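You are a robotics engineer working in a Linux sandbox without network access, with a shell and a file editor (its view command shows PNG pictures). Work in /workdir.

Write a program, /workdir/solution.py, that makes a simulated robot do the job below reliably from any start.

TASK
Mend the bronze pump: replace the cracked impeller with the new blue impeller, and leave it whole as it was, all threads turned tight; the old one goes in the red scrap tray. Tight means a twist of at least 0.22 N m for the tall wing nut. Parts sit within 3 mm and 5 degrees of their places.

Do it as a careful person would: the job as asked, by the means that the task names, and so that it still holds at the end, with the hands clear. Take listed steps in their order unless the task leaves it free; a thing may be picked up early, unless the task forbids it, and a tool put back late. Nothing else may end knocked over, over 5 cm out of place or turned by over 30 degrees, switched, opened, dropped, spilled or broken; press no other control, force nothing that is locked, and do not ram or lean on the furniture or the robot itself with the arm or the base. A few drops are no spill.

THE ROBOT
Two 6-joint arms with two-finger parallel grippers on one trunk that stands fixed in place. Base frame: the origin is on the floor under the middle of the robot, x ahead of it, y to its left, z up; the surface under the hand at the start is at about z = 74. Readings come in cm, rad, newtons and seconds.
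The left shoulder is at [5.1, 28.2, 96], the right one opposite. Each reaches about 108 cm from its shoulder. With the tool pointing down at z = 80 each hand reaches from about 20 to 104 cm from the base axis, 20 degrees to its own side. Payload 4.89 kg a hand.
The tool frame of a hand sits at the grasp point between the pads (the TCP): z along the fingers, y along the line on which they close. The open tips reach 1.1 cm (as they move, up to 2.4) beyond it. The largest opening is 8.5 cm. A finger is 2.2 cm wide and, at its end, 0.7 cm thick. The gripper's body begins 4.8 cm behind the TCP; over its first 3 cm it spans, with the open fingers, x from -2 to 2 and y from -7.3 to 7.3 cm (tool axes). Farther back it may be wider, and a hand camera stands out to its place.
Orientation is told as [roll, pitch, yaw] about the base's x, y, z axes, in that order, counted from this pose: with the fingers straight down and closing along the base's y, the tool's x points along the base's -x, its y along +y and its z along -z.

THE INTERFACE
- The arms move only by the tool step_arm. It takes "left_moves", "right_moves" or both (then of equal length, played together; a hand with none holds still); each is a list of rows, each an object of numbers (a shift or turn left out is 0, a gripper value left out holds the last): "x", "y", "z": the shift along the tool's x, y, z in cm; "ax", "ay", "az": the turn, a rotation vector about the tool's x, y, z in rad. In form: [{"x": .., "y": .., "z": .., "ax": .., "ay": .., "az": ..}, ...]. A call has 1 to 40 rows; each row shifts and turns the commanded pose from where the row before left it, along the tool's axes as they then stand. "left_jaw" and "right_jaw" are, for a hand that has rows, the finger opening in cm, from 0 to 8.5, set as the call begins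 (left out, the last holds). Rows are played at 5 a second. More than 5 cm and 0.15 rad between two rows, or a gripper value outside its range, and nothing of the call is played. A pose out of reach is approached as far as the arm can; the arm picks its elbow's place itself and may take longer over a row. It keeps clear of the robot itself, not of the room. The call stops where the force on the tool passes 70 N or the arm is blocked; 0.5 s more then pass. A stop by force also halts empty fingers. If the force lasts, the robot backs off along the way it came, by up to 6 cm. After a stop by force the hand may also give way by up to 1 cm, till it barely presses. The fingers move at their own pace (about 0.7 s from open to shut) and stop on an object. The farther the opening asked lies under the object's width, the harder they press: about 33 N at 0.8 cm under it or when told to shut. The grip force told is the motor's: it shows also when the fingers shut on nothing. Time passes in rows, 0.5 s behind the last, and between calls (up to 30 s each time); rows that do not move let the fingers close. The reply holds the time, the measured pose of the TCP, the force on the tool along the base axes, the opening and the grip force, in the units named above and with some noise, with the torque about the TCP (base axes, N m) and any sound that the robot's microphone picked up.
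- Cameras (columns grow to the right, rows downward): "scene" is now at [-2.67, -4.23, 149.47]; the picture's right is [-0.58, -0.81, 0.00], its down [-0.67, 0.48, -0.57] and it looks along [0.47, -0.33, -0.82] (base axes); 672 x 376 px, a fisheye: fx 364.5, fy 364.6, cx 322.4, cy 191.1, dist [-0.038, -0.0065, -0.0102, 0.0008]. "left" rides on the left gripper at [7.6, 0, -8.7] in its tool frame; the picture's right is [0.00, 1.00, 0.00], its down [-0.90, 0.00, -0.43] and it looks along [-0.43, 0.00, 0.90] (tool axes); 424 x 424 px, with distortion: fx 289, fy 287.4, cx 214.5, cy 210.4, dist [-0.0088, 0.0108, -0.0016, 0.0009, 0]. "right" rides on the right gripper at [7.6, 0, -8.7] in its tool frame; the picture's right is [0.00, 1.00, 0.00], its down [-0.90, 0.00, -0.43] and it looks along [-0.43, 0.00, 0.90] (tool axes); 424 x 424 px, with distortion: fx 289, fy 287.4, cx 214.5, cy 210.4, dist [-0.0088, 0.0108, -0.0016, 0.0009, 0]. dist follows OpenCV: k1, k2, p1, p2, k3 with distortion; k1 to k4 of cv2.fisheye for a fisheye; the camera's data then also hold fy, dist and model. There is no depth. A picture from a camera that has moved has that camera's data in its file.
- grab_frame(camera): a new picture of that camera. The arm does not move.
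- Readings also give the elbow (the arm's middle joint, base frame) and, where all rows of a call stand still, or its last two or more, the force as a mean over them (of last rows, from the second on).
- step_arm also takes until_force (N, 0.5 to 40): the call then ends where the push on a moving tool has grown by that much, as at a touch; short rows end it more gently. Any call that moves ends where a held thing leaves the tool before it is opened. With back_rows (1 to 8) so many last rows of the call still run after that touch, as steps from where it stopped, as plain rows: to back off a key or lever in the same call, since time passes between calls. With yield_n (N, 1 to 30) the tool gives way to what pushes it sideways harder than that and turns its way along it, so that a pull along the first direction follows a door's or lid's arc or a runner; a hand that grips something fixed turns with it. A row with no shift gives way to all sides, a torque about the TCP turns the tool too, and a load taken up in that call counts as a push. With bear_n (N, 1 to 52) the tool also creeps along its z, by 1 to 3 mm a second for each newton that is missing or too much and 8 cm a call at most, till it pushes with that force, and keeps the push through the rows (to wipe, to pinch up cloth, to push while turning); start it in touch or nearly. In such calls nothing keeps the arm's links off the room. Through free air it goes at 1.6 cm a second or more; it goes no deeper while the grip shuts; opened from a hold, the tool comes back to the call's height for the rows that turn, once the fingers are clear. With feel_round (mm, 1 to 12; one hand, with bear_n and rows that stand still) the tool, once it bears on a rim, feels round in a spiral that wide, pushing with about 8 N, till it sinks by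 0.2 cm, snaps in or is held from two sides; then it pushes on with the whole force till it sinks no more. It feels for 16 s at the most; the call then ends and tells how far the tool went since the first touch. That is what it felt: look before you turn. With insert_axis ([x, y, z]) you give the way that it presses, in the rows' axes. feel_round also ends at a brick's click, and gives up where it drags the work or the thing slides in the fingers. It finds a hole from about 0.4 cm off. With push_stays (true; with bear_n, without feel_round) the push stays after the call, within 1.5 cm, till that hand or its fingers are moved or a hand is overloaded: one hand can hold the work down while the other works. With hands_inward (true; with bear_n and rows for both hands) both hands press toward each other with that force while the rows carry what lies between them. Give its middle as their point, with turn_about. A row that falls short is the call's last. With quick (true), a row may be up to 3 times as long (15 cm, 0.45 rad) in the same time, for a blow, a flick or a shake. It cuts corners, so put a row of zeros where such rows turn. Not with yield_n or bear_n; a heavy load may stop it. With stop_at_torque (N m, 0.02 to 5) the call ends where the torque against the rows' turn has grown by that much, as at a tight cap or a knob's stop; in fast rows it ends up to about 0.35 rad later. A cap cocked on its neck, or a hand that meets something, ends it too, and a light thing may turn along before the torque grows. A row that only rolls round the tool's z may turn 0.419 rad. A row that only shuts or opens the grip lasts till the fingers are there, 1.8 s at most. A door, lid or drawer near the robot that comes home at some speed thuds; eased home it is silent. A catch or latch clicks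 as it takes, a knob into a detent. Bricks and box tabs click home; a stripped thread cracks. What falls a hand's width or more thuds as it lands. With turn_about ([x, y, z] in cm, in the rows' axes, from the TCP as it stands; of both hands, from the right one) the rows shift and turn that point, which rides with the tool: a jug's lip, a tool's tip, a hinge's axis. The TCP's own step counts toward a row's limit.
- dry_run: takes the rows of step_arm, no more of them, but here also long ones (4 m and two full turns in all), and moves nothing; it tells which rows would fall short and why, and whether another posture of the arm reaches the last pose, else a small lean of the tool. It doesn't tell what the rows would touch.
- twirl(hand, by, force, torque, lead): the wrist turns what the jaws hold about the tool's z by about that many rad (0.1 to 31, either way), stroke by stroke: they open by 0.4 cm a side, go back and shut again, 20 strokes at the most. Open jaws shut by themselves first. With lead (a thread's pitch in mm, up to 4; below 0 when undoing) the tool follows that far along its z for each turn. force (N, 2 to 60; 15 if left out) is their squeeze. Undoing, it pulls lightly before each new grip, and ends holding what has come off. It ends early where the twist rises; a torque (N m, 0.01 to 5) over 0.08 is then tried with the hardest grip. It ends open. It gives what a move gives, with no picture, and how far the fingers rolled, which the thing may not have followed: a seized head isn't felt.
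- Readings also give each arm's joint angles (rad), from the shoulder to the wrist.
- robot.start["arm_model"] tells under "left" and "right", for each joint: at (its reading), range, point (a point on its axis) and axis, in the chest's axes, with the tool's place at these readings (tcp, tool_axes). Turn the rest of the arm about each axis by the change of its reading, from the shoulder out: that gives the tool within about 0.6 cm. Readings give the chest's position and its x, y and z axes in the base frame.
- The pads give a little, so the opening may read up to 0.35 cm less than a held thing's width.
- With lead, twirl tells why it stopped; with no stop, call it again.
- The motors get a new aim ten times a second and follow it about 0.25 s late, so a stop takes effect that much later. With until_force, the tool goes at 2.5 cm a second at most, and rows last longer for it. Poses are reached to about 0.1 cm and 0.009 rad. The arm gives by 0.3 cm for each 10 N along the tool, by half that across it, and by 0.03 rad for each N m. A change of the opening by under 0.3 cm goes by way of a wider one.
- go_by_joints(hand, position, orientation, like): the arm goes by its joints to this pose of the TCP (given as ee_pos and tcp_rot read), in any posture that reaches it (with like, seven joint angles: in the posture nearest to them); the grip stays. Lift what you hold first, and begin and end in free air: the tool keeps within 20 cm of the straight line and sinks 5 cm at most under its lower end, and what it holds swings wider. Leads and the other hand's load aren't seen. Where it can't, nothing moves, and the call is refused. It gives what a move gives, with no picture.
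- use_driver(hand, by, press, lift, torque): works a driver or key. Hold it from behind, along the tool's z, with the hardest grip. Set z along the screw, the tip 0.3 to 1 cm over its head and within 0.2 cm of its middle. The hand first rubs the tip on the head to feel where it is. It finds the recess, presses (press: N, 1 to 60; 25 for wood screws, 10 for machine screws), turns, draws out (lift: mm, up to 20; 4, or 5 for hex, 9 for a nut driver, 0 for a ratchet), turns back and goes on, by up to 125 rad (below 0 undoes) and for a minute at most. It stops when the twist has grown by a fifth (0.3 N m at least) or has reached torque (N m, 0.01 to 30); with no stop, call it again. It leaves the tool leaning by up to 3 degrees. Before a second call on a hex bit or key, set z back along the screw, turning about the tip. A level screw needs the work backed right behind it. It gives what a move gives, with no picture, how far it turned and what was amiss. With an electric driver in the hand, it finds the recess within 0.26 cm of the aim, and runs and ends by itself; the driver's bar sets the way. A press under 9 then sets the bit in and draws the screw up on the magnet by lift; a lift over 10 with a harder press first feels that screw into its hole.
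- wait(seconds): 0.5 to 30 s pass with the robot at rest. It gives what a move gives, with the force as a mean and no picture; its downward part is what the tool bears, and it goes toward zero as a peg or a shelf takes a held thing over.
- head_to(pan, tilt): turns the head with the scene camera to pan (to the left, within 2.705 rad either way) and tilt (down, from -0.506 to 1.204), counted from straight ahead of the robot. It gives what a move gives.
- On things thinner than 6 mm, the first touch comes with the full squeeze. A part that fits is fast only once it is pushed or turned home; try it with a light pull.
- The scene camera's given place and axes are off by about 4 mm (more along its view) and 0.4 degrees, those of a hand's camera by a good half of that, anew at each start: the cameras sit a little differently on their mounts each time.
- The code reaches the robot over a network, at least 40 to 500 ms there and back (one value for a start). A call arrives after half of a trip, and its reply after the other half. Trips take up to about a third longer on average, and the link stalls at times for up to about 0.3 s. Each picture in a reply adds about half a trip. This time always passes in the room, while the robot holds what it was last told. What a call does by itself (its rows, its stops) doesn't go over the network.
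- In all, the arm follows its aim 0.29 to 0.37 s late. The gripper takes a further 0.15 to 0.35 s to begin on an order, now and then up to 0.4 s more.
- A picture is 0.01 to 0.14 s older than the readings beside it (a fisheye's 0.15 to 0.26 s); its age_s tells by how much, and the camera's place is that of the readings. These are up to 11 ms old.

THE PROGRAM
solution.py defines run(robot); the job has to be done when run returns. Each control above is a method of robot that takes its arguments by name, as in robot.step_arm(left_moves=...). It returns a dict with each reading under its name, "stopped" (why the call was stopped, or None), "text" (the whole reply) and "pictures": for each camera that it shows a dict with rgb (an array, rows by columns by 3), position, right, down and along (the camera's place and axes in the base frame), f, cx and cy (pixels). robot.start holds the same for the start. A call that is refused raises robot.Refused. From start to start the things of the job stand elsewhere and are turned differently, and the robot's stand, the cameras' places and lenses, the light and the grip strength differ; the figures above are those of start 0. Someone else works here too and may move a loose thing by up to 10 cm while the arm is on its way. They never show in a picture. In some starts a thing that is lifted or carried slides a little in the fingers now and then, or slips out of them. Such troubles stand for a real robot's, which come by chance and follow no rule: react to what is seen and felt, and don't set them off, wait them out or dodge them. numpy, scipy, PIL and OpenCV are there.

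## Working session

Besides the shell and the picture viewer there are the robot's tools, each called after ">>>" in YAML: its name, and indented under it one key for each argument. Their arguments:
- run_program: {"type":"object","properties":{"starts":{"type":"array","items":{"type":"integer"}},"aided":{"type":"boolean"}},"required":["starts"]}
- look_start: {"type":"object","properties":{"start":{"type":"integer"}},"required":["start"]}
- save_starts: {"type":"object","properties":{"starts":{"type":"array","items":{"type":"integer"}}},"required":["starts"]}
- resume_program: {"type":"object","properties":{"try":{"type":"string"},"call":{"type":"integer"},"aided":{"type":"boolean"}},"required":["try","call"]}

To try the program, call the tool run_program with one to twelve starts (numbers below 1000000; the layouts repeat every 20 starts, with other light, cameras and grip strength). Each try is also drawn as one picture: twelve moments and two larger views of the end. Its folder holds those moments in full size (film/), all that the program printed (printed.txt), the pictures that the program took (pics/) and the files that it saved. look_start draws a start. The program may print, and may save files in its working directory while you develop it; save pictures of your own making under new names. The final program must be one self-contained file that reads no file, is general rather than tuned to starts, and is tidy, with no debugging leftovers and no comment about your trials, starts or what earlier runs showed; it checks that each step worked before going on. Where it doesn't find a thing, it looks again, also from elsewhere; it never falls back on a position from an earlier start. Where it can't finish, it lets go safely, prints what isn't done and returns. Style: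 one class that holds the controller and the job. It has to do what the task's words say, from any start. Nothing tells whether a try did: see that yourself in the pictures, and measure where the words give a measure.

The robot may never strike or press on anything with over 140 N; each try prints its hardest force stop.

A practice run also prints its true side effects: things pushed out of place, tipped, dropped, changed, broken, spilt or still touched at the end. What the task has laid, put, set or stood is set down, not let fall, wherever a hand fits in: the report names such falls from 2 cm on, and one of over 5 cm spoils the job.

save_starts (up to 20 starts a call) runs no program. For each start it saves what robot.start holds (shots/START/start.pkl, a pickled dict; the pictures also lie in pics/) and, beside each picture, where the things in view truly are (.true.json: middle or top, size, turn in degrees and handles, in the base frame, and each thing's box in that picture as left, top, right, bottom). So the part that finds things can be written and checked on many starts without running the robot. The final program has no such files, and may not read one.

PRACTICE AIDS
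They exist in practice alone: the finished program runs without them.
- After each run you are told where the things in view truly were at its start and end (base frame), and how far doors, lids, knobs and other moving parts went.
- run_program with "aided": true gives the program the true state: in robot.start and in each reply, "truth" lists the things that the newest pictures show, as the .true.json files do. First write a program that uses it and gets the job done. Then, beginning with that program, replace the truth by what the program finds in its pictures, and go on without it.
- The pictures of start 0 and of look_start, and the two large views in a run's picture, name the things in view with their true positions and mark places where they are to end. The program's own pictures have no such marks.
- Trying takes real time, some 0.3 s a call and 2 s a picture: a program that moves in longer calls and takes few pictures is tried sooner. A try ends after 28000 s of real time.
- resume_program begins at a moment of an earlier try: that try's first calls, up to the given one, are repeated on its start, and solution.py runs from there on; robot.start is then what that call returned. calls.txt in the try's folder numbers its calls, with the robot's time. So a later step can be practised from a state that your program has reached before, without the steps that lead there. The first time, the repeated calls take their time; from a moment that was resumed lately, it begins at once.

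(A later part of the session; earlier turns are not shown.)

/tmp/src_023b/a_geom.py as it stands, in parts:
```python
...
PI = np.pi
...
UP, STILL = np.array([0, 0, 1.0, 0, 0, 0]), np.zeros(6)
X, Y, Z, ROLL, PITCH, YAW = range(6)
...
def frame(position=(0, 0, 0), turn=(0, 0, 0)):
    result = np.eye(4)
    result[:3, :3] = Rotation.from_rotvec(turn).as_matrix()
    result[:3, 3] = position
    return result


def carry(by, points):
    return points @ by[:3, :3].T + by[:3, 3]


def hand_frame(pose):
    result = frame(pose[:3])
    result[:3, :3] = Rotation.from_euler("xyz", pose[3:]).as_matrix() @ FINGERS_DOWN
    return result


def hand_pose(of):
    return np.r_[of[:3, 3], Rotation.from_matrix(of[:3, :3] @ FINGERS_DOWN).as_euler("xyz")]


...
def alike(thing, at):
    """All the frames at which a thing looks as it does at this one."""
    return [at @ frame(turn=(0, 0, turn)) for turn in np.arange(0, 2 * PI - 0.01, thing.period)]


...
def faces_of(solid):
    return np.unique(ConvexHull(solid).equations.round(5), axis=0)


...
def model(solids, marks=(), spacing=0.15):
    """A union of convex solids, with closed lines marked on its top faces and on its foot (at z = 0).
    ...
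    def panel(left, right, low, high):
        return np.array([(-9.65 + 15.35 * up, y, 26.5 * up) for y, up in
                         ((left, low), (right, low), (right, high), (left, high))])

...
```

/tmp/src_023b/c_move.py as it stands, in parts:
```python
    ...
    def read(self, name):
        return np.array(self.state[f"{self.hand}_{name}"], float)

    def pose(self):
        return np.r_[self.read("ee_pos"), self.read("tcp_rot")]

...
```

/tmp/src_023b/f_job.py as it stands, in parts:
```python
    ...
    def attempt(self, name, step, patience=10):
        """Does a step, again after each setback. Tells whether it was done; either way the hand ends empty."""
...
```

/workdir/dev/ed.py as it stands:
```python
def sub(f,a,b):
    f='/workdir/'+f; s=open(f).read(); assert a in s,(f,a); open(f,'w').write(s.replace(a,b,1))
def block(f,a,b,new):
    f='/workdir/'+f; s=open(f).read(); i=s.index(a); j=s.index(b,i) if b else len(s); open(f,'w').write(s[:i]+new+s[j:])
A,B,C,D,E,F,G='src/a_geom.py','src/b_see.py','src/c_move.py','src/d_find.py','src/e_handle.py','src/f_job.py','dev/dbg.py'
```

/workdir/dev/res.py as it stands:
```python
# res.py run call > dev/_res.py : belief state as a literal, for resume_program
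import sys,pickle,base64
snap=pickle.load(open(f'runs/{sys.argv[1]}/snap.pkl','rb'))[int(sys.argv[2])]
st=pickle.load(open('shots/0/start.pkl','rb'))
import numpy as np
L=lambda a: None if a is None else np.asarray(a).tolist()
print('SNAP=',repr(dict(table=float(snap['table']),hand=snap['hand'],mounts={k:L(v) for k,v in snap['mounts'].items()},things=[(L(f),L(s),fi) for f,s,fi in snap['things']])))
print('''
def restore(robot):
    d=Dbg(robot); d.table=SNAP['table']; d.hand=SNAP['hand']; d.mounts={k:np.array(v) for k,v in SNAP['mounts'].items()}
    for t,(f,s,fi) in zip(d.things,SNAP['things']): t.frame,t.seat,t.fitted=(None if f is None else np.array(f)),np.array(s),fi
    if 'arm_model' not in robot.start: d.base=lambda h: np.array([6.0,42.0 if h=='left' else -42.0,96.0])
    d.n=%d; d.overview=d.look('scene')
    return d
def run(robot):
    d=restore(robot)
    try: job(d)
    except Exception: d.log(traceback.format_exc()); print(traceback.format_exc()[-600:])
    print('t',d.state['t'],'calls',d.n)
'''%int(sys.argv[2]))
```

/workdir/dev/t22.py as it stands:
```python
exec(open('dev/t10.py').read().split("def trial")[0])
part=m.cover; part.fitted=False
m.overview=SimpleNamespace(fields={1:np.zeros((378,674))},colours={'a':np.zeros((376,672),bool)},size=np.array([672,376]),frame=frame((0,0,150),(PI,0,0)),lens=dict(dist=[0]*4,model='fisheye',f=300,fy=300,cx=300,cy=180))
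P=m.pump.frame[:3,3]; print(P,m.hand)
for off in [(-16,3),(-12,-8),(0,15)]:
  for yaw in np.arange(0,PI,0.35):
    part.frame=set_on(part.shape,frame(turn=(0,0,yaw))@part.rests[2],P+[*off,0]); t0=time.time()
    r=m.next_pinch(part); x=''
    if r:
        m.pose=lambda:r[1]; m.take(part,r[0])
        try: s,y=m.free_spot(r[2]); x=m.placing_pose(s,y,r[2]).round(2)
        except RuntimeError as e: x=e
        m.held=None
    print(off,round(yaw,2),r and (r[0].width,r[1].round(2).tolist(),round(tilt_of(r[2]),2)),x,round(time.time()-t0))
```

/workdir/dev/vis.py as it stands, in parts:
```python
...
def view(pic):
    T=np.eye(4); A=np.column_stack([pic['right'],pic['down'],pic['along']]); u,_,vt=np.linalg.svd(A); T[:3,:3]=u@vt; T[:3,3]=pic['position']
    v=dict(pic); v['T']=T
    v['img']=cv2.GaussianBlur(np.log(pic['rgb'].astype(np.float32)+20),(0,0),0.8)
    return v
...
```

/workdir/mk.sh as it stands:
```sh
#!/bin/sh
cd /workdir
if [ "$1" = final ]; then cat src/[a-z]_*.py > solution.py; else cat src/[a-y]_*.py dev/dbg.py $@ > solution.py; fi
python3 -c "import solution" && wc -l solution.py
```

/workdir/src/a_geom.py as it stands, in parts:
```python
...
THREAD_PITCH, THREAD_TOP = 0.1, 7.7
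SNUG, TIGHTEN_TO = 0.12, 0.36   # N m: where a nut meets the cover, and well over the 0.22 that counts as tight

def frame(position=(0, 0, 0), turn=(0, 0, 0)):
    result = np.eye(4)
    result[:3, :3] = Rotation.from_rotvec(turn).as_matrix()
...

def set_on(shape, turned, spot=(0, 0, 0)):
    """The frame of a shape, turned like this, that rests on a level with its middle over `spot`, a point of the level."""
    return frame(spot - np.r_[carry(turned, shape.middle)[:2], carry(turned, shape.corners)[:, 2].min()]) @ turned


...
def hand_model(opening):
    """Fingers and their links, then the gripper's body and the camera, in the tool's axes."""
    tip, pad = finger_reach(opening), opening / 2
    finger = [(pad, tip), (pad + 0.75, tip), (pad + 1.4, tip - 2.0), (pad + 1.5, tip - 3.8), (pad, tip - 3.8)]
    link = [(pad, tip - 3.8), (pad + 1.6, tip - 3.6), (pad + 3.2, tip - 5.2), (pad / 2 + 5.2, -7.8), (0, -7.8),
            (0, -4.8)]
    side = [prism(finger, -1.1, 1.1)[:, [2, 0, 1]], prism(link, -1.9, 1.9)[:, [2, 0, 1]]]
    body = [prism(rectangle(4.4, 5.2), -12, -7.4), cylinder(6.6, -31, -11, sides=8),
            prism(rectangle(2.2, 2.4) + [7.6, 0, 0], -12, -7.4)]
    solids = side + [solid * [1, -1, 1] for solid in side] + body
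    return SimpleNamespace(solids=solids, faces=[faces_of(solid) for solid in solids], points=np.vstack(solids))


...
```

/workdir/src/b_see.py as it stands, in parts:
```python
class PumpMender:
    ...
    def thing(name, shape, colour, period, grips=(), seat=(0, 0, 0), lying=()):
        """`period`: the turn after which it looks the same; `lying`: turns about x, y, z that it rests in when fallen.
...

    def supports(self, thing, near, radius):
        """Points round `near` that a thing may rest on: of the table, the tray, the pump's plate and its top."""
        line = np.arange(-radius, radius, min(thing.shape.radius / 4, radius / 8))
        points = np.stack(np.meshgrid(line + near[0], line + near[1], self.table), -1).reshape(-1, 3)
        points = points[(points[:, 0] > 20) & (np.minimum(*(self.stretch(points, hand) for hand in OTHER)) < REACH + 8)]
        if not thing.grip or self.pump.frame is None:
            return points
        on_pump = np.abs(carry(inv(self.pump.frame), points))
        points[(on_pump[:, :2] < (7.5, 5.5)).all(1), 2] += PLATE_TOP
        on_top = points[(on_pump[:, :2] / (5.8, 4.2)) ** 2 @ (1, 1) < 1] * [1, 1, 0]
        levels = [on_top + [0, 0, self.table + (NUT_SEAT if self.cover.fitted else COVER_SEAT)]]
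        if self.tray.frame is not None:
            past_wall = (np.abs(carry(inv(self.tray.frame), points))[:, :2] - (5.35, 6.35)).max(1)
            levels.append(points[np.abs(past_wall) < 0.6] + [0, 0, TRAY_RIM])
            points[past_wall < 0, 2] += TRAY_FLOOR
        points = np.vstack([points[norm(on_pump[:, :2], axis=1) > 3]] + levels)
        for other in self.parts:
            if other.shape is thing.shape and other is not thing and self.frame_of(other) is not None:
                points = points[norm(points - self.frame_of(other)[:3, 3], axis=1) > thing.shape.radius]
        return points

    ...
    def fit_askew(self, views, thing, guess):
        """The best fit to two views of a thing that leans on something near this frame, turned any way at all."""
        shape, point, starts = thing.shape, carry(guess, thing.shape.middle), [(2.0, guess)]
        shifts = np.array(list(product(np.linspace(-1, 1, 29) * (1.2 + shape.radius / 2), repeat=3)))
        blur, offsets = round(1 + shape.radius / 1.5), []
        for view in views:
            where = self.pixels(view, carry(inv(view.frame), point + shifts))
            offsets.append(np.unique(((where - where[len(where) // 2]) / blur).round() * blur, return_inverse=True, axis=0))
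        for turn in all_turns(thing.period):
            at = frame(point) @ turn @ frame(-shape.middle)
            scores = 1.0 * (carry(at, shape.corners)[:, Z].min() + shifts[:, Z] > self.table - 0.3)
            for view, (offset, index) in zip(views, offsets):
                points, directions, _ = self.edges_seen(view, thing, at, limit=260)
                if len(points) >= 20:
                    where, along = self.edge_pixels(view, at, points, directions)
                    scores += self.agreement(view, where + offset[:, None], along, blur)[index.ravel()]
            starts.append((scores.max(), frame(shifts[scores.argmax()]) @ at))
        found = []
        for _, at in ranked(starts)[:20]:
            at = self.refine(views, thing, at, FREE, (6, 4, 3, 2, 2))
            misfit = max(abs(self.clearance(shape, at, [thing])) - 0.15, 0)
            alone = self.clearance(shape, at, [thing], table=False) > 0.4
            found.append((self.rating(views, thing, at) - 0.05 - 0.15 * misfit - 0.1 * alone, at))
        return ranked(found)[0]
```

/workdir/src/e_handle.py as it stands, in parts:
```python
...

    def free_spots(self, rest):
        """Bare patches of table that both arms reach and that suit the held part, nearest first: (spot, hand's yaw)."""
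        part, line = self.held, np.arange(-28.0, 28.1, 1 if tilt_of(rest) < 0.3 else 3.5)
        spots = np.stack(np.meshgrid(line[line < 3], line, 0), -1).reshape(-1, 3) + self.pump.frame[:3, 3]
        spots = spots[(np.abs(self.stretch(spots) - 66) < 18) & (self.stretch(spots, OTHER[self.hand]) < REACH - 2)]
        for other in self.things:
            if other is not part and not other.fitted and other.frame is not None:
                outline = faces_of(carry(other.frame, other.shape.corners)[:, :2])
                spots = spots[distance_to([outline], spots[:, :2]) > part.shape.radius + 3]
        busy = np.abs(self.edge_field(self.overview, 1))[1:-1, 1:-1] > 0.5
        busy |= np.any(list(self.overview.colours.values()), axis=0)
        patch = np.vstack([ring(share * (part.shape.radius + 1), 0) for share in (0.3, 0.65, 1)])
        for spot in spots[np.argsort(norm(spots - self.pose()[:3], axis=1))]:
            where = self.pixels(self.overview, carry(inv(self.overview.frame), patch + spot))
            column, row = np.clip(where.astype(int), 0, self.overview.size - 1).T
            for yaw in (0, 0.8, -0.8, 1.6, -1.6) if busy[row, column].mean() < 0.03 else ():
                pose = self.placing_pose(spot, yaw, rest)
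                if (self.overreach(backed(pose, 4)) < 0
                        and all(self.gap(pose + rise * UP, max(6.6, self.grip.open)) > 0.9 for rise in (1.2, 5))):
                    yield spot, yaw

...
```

```bash
cd /workdir && grep -v "q scrap\|q new imp" runs/024_start12/log.txt | sed -e 's/, /,/g' -e 's/  */ /g' | cut -c1-170
```

```text
 228 550.1 ===== cov
 228 550.1 > pick cover pump
 228 550.1 > locate cover
 228 550.1 > hunt cover 
 229 553.6 play 12 8.5 [50.64,15.68,95.12,-0.005,0.002,-0.597] F [-0.1,-0.6,-0.5] Mz 0.02 w 8.5 g 0.0 
 231 557.6 play 15 8.5 [50.54,8.81,95.15,0.004,0.0,0.597] F [0.5,0.3,0.5] Mz 0.0 w 8.5 g 0.0 
 232 557.6 search cover 0.88 [46.443,11.308,75.718] pic 232 err [-0.06,0.11,-0.08] yaw -0.1 tilt 180.0/180 true [46.5,11.2,74.9] -48.0 cpu 5.5
 233 565.7 play 8 8.5 [45.05,10.17,85.78,-0.004,-0.004,0.604] F [-0.6,-0.1,-0.9] Mz 0.0 w 8.5 g 0.0 
 235 569.7 play 15 8.5 [44.85,12.53,85.51,-0.005,0.0,-0.6] F [0.1,-0.5,-0.4] Mz 0.04 w 8.5 g 0.1 
 236 569.7 search cover 0.89 [46.519,11.323,75.718] pic 236 err [0.02,0.12,-0.08] yaw -0.4 tilt 180.0/180 true [46.5,11.2,74.9] -48.0 cpu 1.5
 237 569.7 regrasp cover width 7.2 [46.208,11.674,77.062,0.0,-0.88,-0.844] tilt 3.142 -> 1.25
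 237 569.7 > reach_round cover 
 238 575.8 play 17 8.5 [44.77,13.49,79.08,0.002,-0.878,-0.848] F [-0.7,0.0,-1.0] Mz 0.04 w 8.5 g 0.1 
 239 578.3 play 9 None {'until_force': 4} [46.2,11.57,76.99,0.002,-0.878,-0.846] F [0.0,1.0,0.3] Mz -0.01 w 8.5 g 0.0 
 240 578.3 q cover 0.39 [46.963,10.785,75.718] pic 240 err [0.46,-0.41,-0.08] yaw 0.3 tilt 180.0/180 true [46.5,11.2,74.9] -48.0
 241 581.4 play 11 None {'until_force': 2} [46.18,11.54,76.38,0.002,-0.878,-0.848] F [0.2,-0.2,0.8] Mz -0.05 w 8.5 g 0.0 
 242 583.4 play 4 5.8 [46.18,11.55,76.4,0.0,-0.878,-0.846] F [-0.2,0.9,-0.2] Mz 0.0 w 7.2 g 30.6 
 242 583.4 > lift
 243 584.8 play 3 None [46.17,11.5,77.12,0.002,-0.876,-0.846] F [-0.5,-0.7,-2.5] Mz 0.05 w 7.2 g 30.7 
 243 584.8 < lift True
 243 584.8 > park 
 246 592.8 play 35 None [35.12,12.69,81.07,-0.007,1.011,-0.004] F [0.2,0.0,-2.1] Mz 0.0 w 7.2 g 30.6 
 247 592.8 hold before cover err [-0.11,-0.01,0.19] yaw -0.6 tilt 71.8/72 true [33.6,12.7,81.0] -179.0
 247 592.8 q cover 0.4 [34.417,12.768,80.6] pic 247 err [-0.04,0.07,-0.12] yaw 0.1 tilt 71.7/72 true [33.6,12.7,81.0] -179.0
 247 592.8 q cover 0.32 [34.532,12.627,80.909] pic 247 err [0.08,-0.07,0.19] yaw -0.9 tilt 71.8/72 true [33.6,12.7,81.0] -179.0
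 247 592.8 hold after False err [0.08,-0.07,0.19] yaw -0.9 tilt 71.8/72 true [33.6,12.7,81.0] -179.0
 248 594.5 play 4 None {'until_force': 4} [35.04,12.57,80.12,-0.007,1.011,-0.004] F [-0.3,-0.2,-3.0] Mz 0.0 w 7.2 g 30.9 
 249 596.5 play 20 None {'until_force': 3.0} [35.11,12.57,79.6,-0.007,1.011,-0.004] F [0.4,-0.1,-3.0] Mz -0.03 w 7.2 g 30.5 stopped in row 7 (right hand): the force on th
 249 596.5 > release 
 250 598.6 play 4 8.5 [35.16,12.57,79.59,0.002,1.019,0.005] F [-0.3,0.4,-0.6] Mz -0.02 w 8.48 g 0.1 
 251 599.9 play 3 None [38.61,12.63,81.66,0.002,1.017,0.003] F [-0.9,0.2,0.3] Mz 0.01 w 8.5 g 0.0 
 252 599.9 q cover -0.0 [34.446,12.367,79.317] pic 252 err [-2.61,-0.37,4.7] yaw 2.9 tilt 71.8/0 true [36.2,12.7,74.9] -180.0
 252 599.9 > locate cover
 252 599.9 > inspect cover
 253 603.7 play 15 4.6 [33.91,12.54,87.18,-0.007,-0.002,0.004] F [0.5,0.0,0.2] Mz 0.03 w 4.59 g 0.0 
 254 603.7 q cover 0.14 [34.424,12.329,79.317] pic 254 err [-2.63,-0.47,4.7] yaw 6.8 tilt 71.8/0 true [36.2,12.7,74.9] -180.0
 254 603.7 < inspect False
 254 603.7 > hunt cover 
 255 606.8 play 11 8.5 [34.03,15.83,95.15,0.002,0.0,-0.603] F [0.0,-0.5,-0.2] Mz 0.01 w 8.5 g 0.0 
 257 610.9 play 15 8.5 [33.97,9.18,95.21,0.005,0.0,0.6] F [-1.0,-0.5,-0.7] Mz 0.01 w 8.5 g 0.0 
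 258 610.9 search cover 0.81 [36.152,12.731,73.998] pic 258 err [-0.05,0.03,-0.0] yaw 0.3 tilt 0.0/0 true [36.2,12.7,74.9] -180.0 cpu 4.6
 259 617.6 play 6 8.5 [34.67,11.57,85.66,-0.007,0.003,0.6] F [-0.1,0.6,0.7] Mz -0.02 w 8.5 g 0.1 
 261 621.6 play 15 8.5 [34.66,13.82,85.58,0.005,0.0,-0.593] F [0.0,0.1,0.1] Mz 0.04 w 8.5 g 0.0 
 262 621.6 search cover 0.81 [36.146,12.774,73.998] pic 262 err [-0.05,0.07,-0.0] yaw 0.1 tilt 0.0/0 true [36.2,12.7,74.9] -180.0 cpu 1.2
 262 621.6 > locate cover
 262 621.6 > inspect cover
 263 625.7 play 10 4.6 [35.88,12.82,82.36,0.0,0.005,-0.009] F [0.4,0.3,0.8] Mz -0.01 w 4.6 g 0.0 
 264 625.7 q cover 0.84 [36.185,12.761,73.998] pic 264 err [-0.01,0.06,-0.0] yaw 0.2 tilt 0.0/0 true [36.2,12.7,74.9] -180.0
 264 625.7 < inspect True
 264 625.7 > reach_round cover 
 265 627.3 play 3 4.6 [36.21,12.72,80.07,0.0,-0.005,0.009] F [0.5,-0.7,0.7] Mz 0.01 w 4.6 g 0.1 
 266 629.8 play 9 None {'until_force': 4} [36.18,12.81,77.08,0.005,0.003,0.0] F [-1.4,0.5,-0.2] Mz -0.03 w 4.6 g 0.0 
 267 629.8 q cover 0.8 [36.217,12.791,73.998] pic 267 err [0.02,0.09,-0.0] yaw 0.1 tilt 0.0/0 true [36.2,12.7,74.9] -180.0
 268 631.8 play 4 1.8 [36.18,12.81,77.08,0.004,0.003,0.0] F [-0.5,-0.4,-0.1] Mz -0.01 w 3.27 g 30.7 
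 268 631.8 > lift
 269 633.1 play 3 None [36.24,12.87,77.87,0.005,0.003,0.0] F [-0.5,0.9,-3.1] Mz 0.01 w 3.27 g 30.7 
 269 633.1 < lift True
 269 633.1 > park
 270 634.4 play 3 None [34.53,13.12,78.71,0.005,0.003,0.0] F [-0.1,-0.2,-2.7] Mz 0.05 w 3.27 g 30.4 
 271 634.4 hold before cover err [-0.03,0.03,0.03] yaw 0.1 tilt 0.1/0 true [34.6,13.1,76.5] -180.0
 271 634.4 q cover 0.78 [34.596,13.256,75.633] pic 271 err [-0.01,0.15,0.03] yaw -0.2 tilt 0.4/0 true [34.6,13.1,76.5] -180.0
 271 634.4 q cover 0.77 [34.595,13.249,75.628] pic 271 err [-0.0,0.15,0.03] yaw -0.2 tilt 0.1/0 true [34.6,13.1,76.5] -180.0
 271 634.4 hold after False err [-0.0,0.15,0.03] yaw -0.2 tilt 0.1/0 true [34.6,13.1,76.5] -180.0
 272 636.0 play 4 None {'until_force': 4} [34.63,12.83,77.75,0.005,0.003,0.0] F [0.2,-0.1,-3.9] Mz -0.01 w 3.27 g 30.9 
 273 638.2 play 20 None {'until_force': 3.0} [34.68,13.0,77.08,0.005,0.003,0.0] F [0.0,-0.6,-1.9] Mz -0.01 w 3.27 g 30.7 stopped in row 8 (right hand): the force on the t
 273 638.2 > release 
 274 640.0 play 4 4.6 [34.69,13.01,77.08,-0.004,0.007,0.0] F [0.3,-0.2,-0.9] Mz 0.0 w 4.61 g 0.0 
 275 641.3 play 3 None [34.68,12.93,81.03,-0.004,0.007,0.0] F [-0.4,0.3,-0.3] Mz 0.02 w 4.61 g 0.1 
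 276 641.3 q cover 0.87 [34.705,13.103,73.998] pic 276 err [0.01,0.1,-0.0] yaw 0.1 tilt 0.0/0 true [34.7,13.0,74.9] -180.0
```

```bash
cd /workdir && python3 - <<'EOF'
exec(open('dev/ed.py').read())
sub(E,'''        spots = np.stack(np.meshgrid(line[line < 3], line, 0), -1).reshape(-1, 3) + self.pump.frame[:3, 3]
''','''        in_front = line[(line < 3) & (line > part.shape.radius - 31)]
        spots = np.array(list(product(in_front, line, [0]))) + self.pump.frame[:3, 3]
''')
EOF
python3 dev/res.py 023_start10 58 > dev/_res.py; cat > dev/x4.py <<'EOF'
def job(d):
    p=d.nuts[0]; p.astray=True
    d.attempt('nut',partial(d.take_off,p),patience=4)
EOF
./mk.sh dev/_res.py dev/x4.py
```

```text
1518 solution.py
```

>>> resume_program:
  try: "023_start10"
  call: 58
  aided: true

```text
start 10: the program ran to its end; ended at 691 s after 129 calls; force stops 0; side effects: none; picture: runs/025_start10/film.png
truly, at the start (base frame, cm): blue impeller middle [66.5, -1.2, 75.8], turned -44.0 degrees; brass cover middle [66.7, 14.0, 81.5], turned -90.0 degrees; tall wing nut middle [66.7, 18.6, 82.5], turned -90.0 degrees; tall wing nut middle [66.7, 9.4, 82.5], turned -90.0 degrees; red scrap tray top [67.7, -13.5, 74.4], turned -90.0 degrees; red scrap tray middle [67.7, -13.5, 75.6], turned -90.0 degrees; bronze pump body middle [66.7, 14.0, 78.0], turned -90.0 degrees; blue towel middle [67.7, -32.8, 75.5], its own corners [[69.5, -26.0, 74.2], [72.7, -33.8, 74.1], [66.1, -41.6, 74.1], [55.4, -35.2, 74.1]], 27% lying open; leaflet middle [95.5, 24.2, 87.3], turned -91.0 degrees
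truly, at the end (base frame, cm): blue impeller middle [66.5, -1.2, 75.8], turned -44.0 degrees; brass cover middle [66.9, 13.5, 81.5], turned -85.0 degrees; tall wing nut middle [41.7, 21.0, 75.4], turned 91.0 degrees; red scrap tray top [67.7, -13.5, 74.4], turned -90.0 degrees; bronze pump body middle [66.9, 13.5, 78.0], turned -86.0 degrees; red scrap tray middle [67.7, -13.5, 75.6], turned -90.0 degrees
While trying to nut: the first wing nut slipped out of the fingers
While trying to nut: the first wing nut slipped out of the fingers
t 690.4 calls 187
```

```bash
cd /workdir && grep -v "q scrap\|q new imp\|> locate\|> inspect\|< inspect" runs/025_start10/log.txt | sed -e 's/, /,/g' -e 's/  */ /g' -e 's/wing nut/nut/' | cut -c1-150 | head -90
```

```text
 59 171.1 ===== nut
 59 171.1 > pick first nut pump
 59 171.1 > hunt first nut 
 60 175.7 play 16 8.5 [54.54,22.15,95.11,0.0,-0.005,-0.599] F [-0.3,0.0,-0.1] Mz -0.01 w 8.5 g 0.1 
 62 179.9 play 15 8.5 [54.44,15.51,95.17,0.005,-0.002,0.596] F [0.6,-0.2,0.0] Mz -0.03 w 8.5 g 0.1 
 63 179.9 search first nut 0.2 [66.903,0.994,73.966] pic 63 err [0.2,-8.41,-7.08] yaw 65.9 tilt 0.0/0 true [66.7,9.4,82.5] -90.0 cpu 16.0
 64 199.9 play 13 8.5 [66.63,0.77,83.16,-0.003,0.0,0.604] F [0.5,0.1,-0.7] Mz -0.01 w 8.5 g 0.1 
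 66 204.6 play 17 8.5 [66.68,1.14,83.03,-0.005,-0.002,-0.6] F [0.6,-0.1,0.2] Mz -0.01 w 8.5 g 0.0 
 67 204.6 search first nut 0.1 [64.974,0.228,73.966] pic 67 err [-1.73,-9.17,-7.08] yaw -19.9 tilt 0.0/0 true [66.7,9.4,82.5] -90.0 cpu 6.5
 67 204.6 askew first nut 0.05 [63.277,-0.587,75.916] pic 67 err [-2.22,-9.18,-6.66] yaw 68.2 tilt 92.9/0 true [66.7,9.4,82.5] -90.0 cpu 33.5
 68 239.3 play 18 8.5 [60.64,16.07,83.87,0.003,0.0,0.595] F [0.8,-0.6,-0.6] Mz 0.0 w 8.5 g 0.0 
 70 243.6 play 15 8.5 [60.45,16.3,83.79,0.002,0.0,-0.595] F [-0.1,-0.3,-0.3] Mz -0.02 w 8.5 g 0.0 
 71 243.6 search first nut 0.19 [62.254,16.212,74.688] pic 71 err [1.38,2.72,-0.58] yaw -28.1 tilt 64.2/157 true [60.9,14.8,75.9] 117.0 cpu 8.9
 71 243.6 askew first nut 0.25 [60.603,15.21,77.36] pic 71 err [0.28,0.29,0.13] yaw -26.6 tilt 156.2/157 true [60.9,14.8,75.9] 117.0 cpu 39.8
 72 281.0 play 32 8.5 [63.14,13.0,95.14,0.0,0.002,1.696] F [-0.7,0.3,0.8] Mz 0.02 w 8.5 g 0.0 
 74 290.1 play 39 8.5 [63.08,24.61,95.15,-0.002,0.002,-1.698] F [-0.2,0.1,0.1] Mz -0.04 w 8.5 g 0.0 
 75 290.1 search first nut 0.18 [61.602,17.244,77.596] pic 75 err [0.7,2.44,0.25] yaw -53.2 tilt 180.0/157 true [60.9,14.8,75.9] 117.0 cpu 14.7
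 76 307.8 play 8 8.5 [61.78,18.4,85.63,-0.002,0.002,-1.698] F [-0.5,0.2,0.0] Mz 0.0 w 8.5 g 0.1 
 78 316.9 play 39 8.5 [61.81,16.07,85.65,0.0,0.0,1.7] F [-0.2,0.8,0.1] Mz -0.04 w 8.5 g 0.0 
 79 316.9 search first nut 0.24 [61.754,19.598,75.608] pic 79 err [2.29,4.81,-0.52] yaw -26.6 tilt 99.1/157 true [60.9,14.8,75.9] 117.0 cpu 6.2
 79 316.9 askew first nut 0.21 [62.308,20.98,75.127] pic 79 err [1.4,5.03,0.11] yaw -48.3 tilt 52.7/157 true [60.9,14.8,75.9] 117.0 cpu 27.1
 80 354.2 play 31 8.5 [38.43,22.14,95.1,-0.002,-0.005,-0.606] F [0.6,-0.6,0.0] Mz -0.01 w 8.5 g 0.0 
 82 358.5 play 15 8.5 [38.54,15.58,95.18,0.005,-0.002,0.604] F [-0.4,-0.1,0.3] Mz -0.01 w 8.5 g 0.0 
 83 358.5 search first nut 0.19 [26.024,24.395,76.796] pic 83 err [-34.88,9.6,-0.55] yaw 56.4 tilt 180.0/157 true [60.9,14.8,75.9] 117.0 cpu 13.1
 84 374.8 play 10 8.5 [33.98,24.13,83.0,-0.004,-0.002,0.602] F [0.2,-0.9,0.6] Mz -0.03 w 8.5 g 0.2 
 86 379.0 play 15 8.5 [34.01,24.53,83.08,-0.003,0.004,-0.604] F [0.2,-0.1,-0.1] Mz 0.0 w 8.5 g 0.0 
 87 379.0 search first nut 0.11 [27.752,25.138,74.808] pic 87 err [-34.58,10.36,-1.32] yaw -27.8 tilt 99.1/157 true [60.9,14.8,75.9] 117.0 cpu 5.8
 87 379.0 askew first nut 0.03 [27.75,25.767,75.151] pic 87 err [-34.6,10.98,-0.76] yaw -27.3 tilt 90.4/157 true [60.9,14.8,75.9] 117.0 cpu 51.6
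 88 413.2 play 16 8.5 [61.67,18.23,85.61,-0.002,0.004,0.602] F [-1.0,0.1,-0.2] Mz 0.01 w 8.5 g 0.1 
 90 417.7 play 16 8.5 [62.33,19.12,83.82,-0.002,-0.002,-0.6] F [-0.7,0.1,0.6] Mz 0.01 w 8.5 g 0.1 
 91 417.7 search first nut 0.21 [62.625,15.165,75.608] pic 91 err [1.4,1.76,-0.52] yaw 76.0 tilt 99.1/157 true [60.9,14.8,75.9] 117.0 cpu 6.7
 91 417.7 askew first nut 0.33 [60.637,15.177,77.248] pic 91 err [0.17,0.17,-0.02] yaw -4.1 tilt 160.6/157 true [60.9,14.8,75.9] 117.0 cpu 34.0
 92 417.7 regrasp first nut width 1.55 [60.189,16.004,78.625,0.049,-0.32,-1.13] tilt 2.804 -> 3.142
 92 417.7 > reach_round first nut 
 93 451.4 play 12 2.9 [59.72,16.74,81.5,0.054,-0.318,-1.131] F [-0.5,-0.7,0.1] Mz 0.03 w 2.87 g 0.1 
 94 454.0 play 9 None {'until_force': 4} [60.12,15.99,78.56,0.054,-0.316,-1.131] F [0.4,-0.7,0.2] Mz 0.0 w 2.87 g 0.1 
 95 454.0 q first nut 0.37 [60.609,15.123,77.248] pic 95 err [0.12,0.08,-0.02] yaw -9.9 tilt 160.6/157 true [60.9,14.8,75.9] 117.0
 96 456.3 play 4 0.0 [60.12,15.99,78.58,0.044,-0.318,-1.127] F [0.5,-0.3,-0.1] Mz 0.04 w 1.61 g 41.5 
 96 456.3 > lift
 97 457.7 play 3 None [60.13,16.04,78.91,0.042,-0.311,-1.127] F [-1.4,2.1,-10.4] Mz -0.03 w 1.61 g 41.8 
 97 457.7 < lift True
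 97 457.7 > park 
 99 464.0 play 25 None [52.02,17.61,80.27,-0.169,-0.056,-0.002] F [0.5,-0.2,0.3] Mz -0.04 w 1.61 g 42.1 
 100 464.0 hold before first nut err [1.1,0.12,-0.39] yaw 9.7 tilt 179.8/128 true [51.5,17.2,77.7] 167.0
 100 464.0 q first nut -0.07 [53.239,17.112,78.005] pic 100 err [1.81,-0.03,-1.14] yaw 10.7 tilt 176.3/128 true [51.5,17.2,77.7] 167.0
 100 464.0 q first nut -0.06 [52.614,17.265,78.759] pic 100 err [1.12,0.06,-0.39] yaw 9.3 tilt 179.8/128 true [51.5,17.2,77.7] 167.0
 100 464.0 hold after False err [1.12,0.06,-0.39] yaw 9.3 tilt 179.8/128 true [51.5,17.2,77.7] 167.0
 101 466.0 play 4 None {'until_force': 4} [52.11,17.71,78.95,-0.171,-0.056,-0.002] F [0.1,0.2,0.4] Mz 0.0 w 1.61 g 41.8 
 102 467.6 play 20 None {'until_force': 3.0} [52.11,17.68,78.73,-0.169,-0.056,-0.002] F [0.1,-0.6,-0.1] Mz -0.01 w 1.61 g 41.8 stopped in row 5 (right
 102 467.6 > release 
 103 469.6 play 4 2.9 [52.11,17.68,78.73,-0.169,-0.056,-0.002] F [-0.4,-0.8,-0.1] Mz 0.01 w 2.91 g 0.0 
 104 471.0 play 3 None [51.9,18.43,82.61,-0.169,-0.056,-0.002] F [-0.4,0.2,0.7] Mz 0.0 w 2.91 g 0.1 
 105 471.0 q first nut 0.01 [52.435,16.379,76.799] pic 105 err [1.14,-3.73,0.75] yaw 5.7 tilt 179.8/99 true [51.3,20.1,74.6] 129.0
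 106 473.0 play 4 4.8 [52.44,17.36,82.92,-0.007,0.0,0.002] F [0.6,-0.5,1.0] Mz 0.02 w 4.83 g 0.1 
 107 473.0 q first nut 0.05 [52.821,18.05,76.799] pic 107 err [1.53,-2.05,0.75] yaw 73.1 tilt 179.8/99 true [51.3,20.1,74.6] 129.0
 107 473.0 > hunt first nut 
 108 476.7 play 13 8.5 [47.88,20.49,95.17,0.005,0.004,-0.597] F [-0.6,0.6,0.9] Mz 0.03 w 8.5 g 0.1 
 110 481.1 play 15 8.5 [47.87,14.08,95.15,-0.002,-0.003,0.601] F [1.2,-0.5,0.4] Mz 0.03 w 8.5 g 0.1 
 111 481.1 search first nut 0.48 [52.364,20.853,74.808] pic 111 err [-0.04,-0.15,-0.02] yaw 0.2 tilt 99.1/99 true [51.3,20.1,74.6] 129.0 cpu 12.3
 112 496.5 play 9 8.5 [50.97,19.73,82.32,-0.002,0.004,0.6] F [0.1,0.4,0.7] Mz -0.01 w 8.5 g 0.1 
 114 500.8 play 15 8.5 [51.02,20.16,82.26,0.0,0.002,-0.599] F [1.1,-0.1,0.0] Mz 0.02 w 8.5 g 0.0 
 115 500.8 search first nut 0.54 [52.369,20.886,74.808] pic 115 err [-0.03,-0.13,-0.02] yaw 0.7 tilt 99.1/99 true [51.3,20.1,74.6] 129.0 cpu 6.9
 116 510.5 play 8 4.8 [51.11,19.97,82.09,0.001,0.002,0.0] F [0.4,0.0,0.4] Mz -0.01 w 4.84 g 0.0 
 117 510.5 q first nut 0.56 [52.36,20.899,74.808] pic 117 err [-0.04,-0.11,-0.02] yaw 0.6 tilt 99.1/99 true [51.3,20.1,74.6] 129.0
 118 510.5 regrasp first nut width 3.55 [50.056,18.994,76.425,0.0,-0.8,0.691] tilt 1.73 -> 0.0
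 118 510.5 > reach_round first nut 
 119 515.9 play 20 4.8 [48.38,17.64,78.5,-0.002,-0.805,0.687] F [0.1,-1.0,-0.5] Mz 0.01 w 4.84 g 0.1 
 120 518.5 play 9 None {'until_force': 4} [50.02,18.99,76.39,-0.002,-0.794,0.693] F [0.8,-0.2,0.4] Mz 0.02 w 4.84 g 0.1 
 121 518.5 q first nut 0.52 [52.723,21.248,74.808] pic 121 err [0.34,0.21,-0.02] yaw 1.9 tilt 99.1/99 true [51.3,20.1,74.6] 129.0
 122 520.8 play 11 None {'until_force': 2} [50.0,19.02,76.27,0.0,-0.794,0.691] F [0.2,-0.2,1.0] Mz -0.03 w 4.84 g 0.1 stopped in row 7 (right hand): t
 123 522.0 play 2 None [49.85,18.89,76.45,-0.002,-0.794,0.693] F [0.4,-0.5,0.8] Mz -0.05 w 4.84 g 0.1 
 124 524.2 play 4 2.7 [49.85,18.89,76.47,-0.002,-0.794,0.693] F [0.5,-0.8,0.0] Mz -0.01 w 3.56 g 37.2 
 124 524.2 > lift
 125 525.7 play 3 None [49.85,18.89,77.27,-0.002,-0.794,0.693] F [-0.1,-0.8,0.5] Mz 0.04 w 3.56 g 36.9 
 125 525.7 < lift True
 125 525.7 > park 
 127 533.4 play 48 None [49.63,17.25,79.4,0.005,0.575,-1.119] F [-0.4,-0.3,-0.6] Mz 0.02 w 2.66 g 0.0 stopped in row 35 (right hand): the held thing l
 127 533.4 !!!!! the first nut slipped out of the fingers
 127 533.4 > recover
 128 535.4 play 4 3.96 [49.63,17.27,79.41,0.005,0.572,-1.119] F [0.3,0.7,0.3] Mz 0.03 w 4.02 g 0.0 
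 129 538.6 play 12 None {'until_force': 10} [50.78,14.8,83.61,0.005,0.572,-1.119] F [-0.4,0.3,-0.7] Mz 0.02 w 4.02 g 0.0 
 129 538.6 > pick first nut pump
 129 538.6 > hunt first nut 
 130 543.2 play 19 8.5 [44.35,21.48,95.14,-0.004,0.002,-0.602] F [0.1,-0.2,-0.4] Mz -0.02 w 8.48 g 0.2 
 132 547.5 play 15 8.5 [44.37,14.84,95.09,-0.002,-0.007,0.601] F [-0.2,-0.3,-0.2] Mz -0.01 w 8.48 g 0.1 
 133 547.5 search first nut 0.48 [44.338,22.968,74.808] pic 133 err [-0.0,-0.09,-0.02] yaw -0.9 tilt 99.1/99 true [45.3,22.0,74.6] 43.0 cpu 14.3
 134 564.8 play 9 8.5 [44.98,21.7,82.28,0.0,0.002,0.6] F [0.1,0.2,0.3] Mz 0.0 w 8.48 g 0.1 
 136 569.1 play 15 8.5 [45.0,22.19,82.32,-0.002,0.0,-0.6] F [0.4,0.7,0.4] Mz 0.02 w 8.48 g 0.0 
 137 569.1 search first nut 0.56 [44.34,22.942,74.808] pic 137 err [0.01,-0.11,-0.02] yaw -0.2 tilt 99.1/99 true [45.3,22.0,74.6] 43.0 cpu 6.9
 138 569.1 regrasp first nut width 3.55 [46.476,20.635,76.349,0.0,0.88,-0.824] tilt 1.73 -> 0.0
```

```bash
cd /workdir && ./mk.sh final && awk 'length>120 {print FILENAME": "FNR": "length": "$0}' src/*.py; python3 -m pyflakes solution.py 2>&1 | head; for n in $(grep -o "^[A-Z_, ]* =" src/a_geom.py | tr -d '=' | tr ',' ' ') $(grep -o "def [a-z_]*" solution.py | cut -c5-); do c=$(grep -c "\b$n\b" solution.py); [ $c -lt 2 ] && echo unused $n; done
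```

```text
1432 solution.py
src/a_geom.py: 92: 122:     """The frame of a shape, turned like this, that rests on a level with its middle over `spot`, a point of the level."""
src/a_geom.py: 188: 128:     return SimpleNamespace(solids=solids, faces=faces, edges=edges, crisp=(bend < 0.7) | (bend > 0.9999), points=edges[::5, :3],
src/a_geom.py: 205: 122:     walls = [[(2.86, 0), (5.6, 0), (5.2, 0.8), (2.55, 2.6), (2.55, 1.6)], [(2.55, 1.6), (2.55, 2.6), rim[0], (1.4, 2.65)],
src/a_geom.py: 249: 126:     return model([stand], [panel(6.7, -6.7, 0.03, 0.895), panel(20, -20, 0.465, 0.895), panel(-7.4, -19.3, 0.07, 0.373)], 0.6)
src/b_see.py: 197: 123:         """For a thing's edge points, the nearest picture edge within `span` pixels: (points, pixels, normals, weights)."""
src/b_see.py: 288: 121:         """The frames of a thing that rests in this way on a level, with its middle over `spot`, a point of the level."""
src/b_see.py: 290: 122:         return [set_on(thing.shape, frame(turn=(0, 0, yaw)) @ rest, spot) for yaw in np.arange(0, period - 0.01, PI / 24)]
src/b_see.py: 325: 122:                 low, high = (np.clip(where + side * scale * radii[:, None], 0, view.size).astype(int) for side in (-1, 1))
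src/b_see.py: 358: 124:             offsets.append(np.unique(((where - where[len(where) // 2]) / blur).round() * blur, return_inverse=True, axis=0))
src/e_handle.py: 25: 130:                 pinch = frame(carry(at, grip.pinch), (0, 0, yaw)) @ frame(turn=(roll, 0, 0)) @ hand_frame(lean * np.eye(6)[PITCH])
src/e_handle.py: 30: 129:                     if min(carry(tool, hand.points)[:, 2].min() - self.table, carry(onward @ tool, hand.points)[:, 2].min()) > 0:
src/e_handle.py: 174: 121:         """The hand's pose that puts the held part at a frame, or at one that is alike, with the yaw nearest to `yaw`."""
src/e_handle.py: 175: 130:         return min((hand_pose(option @ inv(self.hold)) for option in alike(self.held, at)), key=lambda pose: abs(pose[YAW] - yaw))
src/e_handle.py: 179: 121:         tool = min((set_on(self.held.shape, turned) @ inv(self.hold) for turned in alike(self.held, rest)), key=slant_of)
python3.13: No module named pyflakes
unused ROLL
unused __init__
```

```bash
cd /workdir && python3 - <<'EOF'
exec(open('dev/ed.py').read())
sub(A,'''counts as tight

def frame''','''counts as tight


def frame''')
sub(A,'''def set_on(shape, turned, spot=(0, 0, 0)):
    """The frame of a shape, turned like this, that rests on a level with its middle over `spot`, a point of the level."""
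    return frame(spot - np.r_[carry(turned, shape.middle)[:2], carry(turned, shape.corners)[:, 2].min()]) @ turned
''','''def lowest(shape, at):
    return carry(at, shape.corners)[:, Z].min()


def set_on(shape, turned, spot=(0, 0, 0)):
    """The frame of a shape, turned like this, that rests on a level with its middle over the level's point `spot`."""
    return frame(spot - np.r_[carry(turned, shape.middle)[:2], lowest(shape, turned)]) @ turned
''')
sub(A,'''    return SimpleNamespace(solids=solids, faces=faces, edges=edges, crisp=(bend < 0.7) | (bend > 0.9999), points=edges[::5, :3],
                           corners=corners[ConvexHull(corners).vertices], middle=middle,
''','''    return SimpleNamespace(solids=solids, faces=faces, edges=edges, crisp=(bend < 0.7) | (bend > 0.9999),
                           points=edges[::5, :3], corners=corners[ConvexHull(corners).vertices], middle=middle,
''')
sub(A,'''(2.55, 1.6)], [(2.55, 1.6), (2.55, 2.6), rim[0], (1.4, 2.65)],
             [(1.4, 2.65), *rim, (0, 2.9)]]''','''(2.55, 1.6)],
             [(2.55, 1.6), (2.55, 2.6), rim[0], (1.4, 2.65)], [(1.4, 2.65), *rim, (0, 2.9)]]''')
sub(A,'''    return model([stand], [panel(6.7, -6.7, 0.03, 0.895), panel(20, -20, 0.465, 0.895), panel(-7.4, -19.3, 0.07, 0.373)], 0.6)''','''    panels = [panel(6.7, -6.7, 0.03, 0.895), panel(20, -20, 0.465, 0.895), panel(-7.4, -19.3, 0.07, 0.373)]
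    return model([stand], panels, spacing=0.6)''')
sub(A,'''    return SimpleNamespace(solids=solids, faces=[faces_of(solid) for solid in solids], points=np.vstack(solids))''','''    corners = np.vstack(solids)
    return SimpleNamespace(solids=solids, faces=[faces_of(solid) for solid in solids], points=corners, corners=corners)''')
sub(B,'''"""For a thing's edge points, the nearest picture edge within `span` pixels: (points, pixels, normals, weights)."""''','''"""For a thing's edge points, the picture's edges within `span` pixels: (points, pixels, normals, weights)."""''')
block(B,'''        """The frames of a thing that rests in this way''','    def supports(','''        """The frames, at every yaw, of a thing that rests in this way on a level with its middle over `spot`."""
        yaws = np.arange(0, (thing.period if abs(rest[Z, Z]) > 0.999 else 2 * PI) - 0.01, PI / 24)
        return [set_on(thing.shape, frame(turn=(0, 0, yaw)) @ rest, spot) for yaw in yaws]

''')
sub(B,'''low, high = (np.clip(where + side * scale * radii[:, None], 0, view.size).astype(int) for side in (-1, 1))''','''low, high = (np.clip(where + side * radii[:, None], 0, view.size).astype(int) for side in (-scale, scale))''')
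sub(B,'''                low, high = (np.clip(where + side * radii[:, None], 0, view.size).astype(int) for side in (-scale, scale))
''','''                half = scale * radii[:, None]
                low, high = np.clip([where - half, where + half], 0, view.size).astype(int)
''')
sub(B,'''            offsets.append(np.unique(((where - where[len(where) // 2]) / blur).round() * blur, return_inverse=True, axis=0))
''','''            steps = ((where - where[len(where) // 2]) / blur).round()
            offsets.append(np.unique(steps * blur, return_inverse=True, axis=0))
''')
sub(B,'(carry(at, shape.corners)[:, Z].min() + shifts','(lowest(shape, at) + shifts')
sub(E,'''                pinch = frame(carry(at, grip.pinch), (0, 0, yaw)) @ frame(turn=(roll, 0, 0)) @ hand_frame(lean * np.eye(6)[PITCH])
''','''                leaning = frame(turn=(roll, 0, 0)) @ frame(turn=(0, lean, 0)) @ hand_frame(STILL)
                pinch = frame(carry(at, grip.pinch), (0, 0, yaw)) @ leaning
''')
sub(E,'''                    if min(carry(tool, hand.points)[:, 2].min() - self.table, carry(onward @ tool, hand.points)[:, 2].min()) > 0:''','''                    if lowest(hand, tool) > self.table and lowest(hand, onward @ tool) > 0:''')
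block(E,'''        """The hand's pose that puts the held part at a frame''','    def free_spots(','''        """The hand's pose, as near to `yaw` as can be, that puts the held part at this frame or one that is alike."""
        poses = [hand_pose(option @ inv(self.hold)) for option in alike(self.held, at)]
        return min(poses, key=lambda pose: abs(pose[YAW] - yaw))

    def placing_pose(self, spot, yaw=0.0, rest=np.eye(4)):
        """The hand's pose, with this yaw, that rests the held part on a level over `spot`, turned like `rest`."""
        part = self.held
        tool = min((set_on(part.shape, turned) @ inv(self.hold) for turned in alike(part, rest)), key=slant_of)
        return hand_pose(frame(spot, (0, 0, yaw - hand_pose(tool)[YAW])) @ tool)

''')
EOF
awk 'length>120 {print FILENAME": "FNR": "length": "$0}' src/*.py; OMP_NUM_THREADS=1 python3 dev/t22.py | head -4; ./mk.sh; cp -r src /tmp/src_026
```

```text
[66.7  4.  74. ] right
(-16, 3) 0.0 (7.2, [50.23, 7.0, 77.06, 0.0, -0.88, 0.0], np.float64(1.25)) [49.13  9.74 79.34  0.    1.01  1.6 ] 0
(-16, 3) 0.35 (7.2, [50.26, 6.84, 77.06, 0.0, -0.88, 0.35], np.float64(1.25)) [49.13  9.74 79.34 -0.    1.01  1.6 ] 0
(-16, 3) 0.7 (7.2, [50.34, 6.7, 77.06, 0.0, -0.88, 0.7], np.float64(1.25)) [49.13  9.74 79.34 -0.    1.01  1.6 ] 0
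1513 solution.py
```

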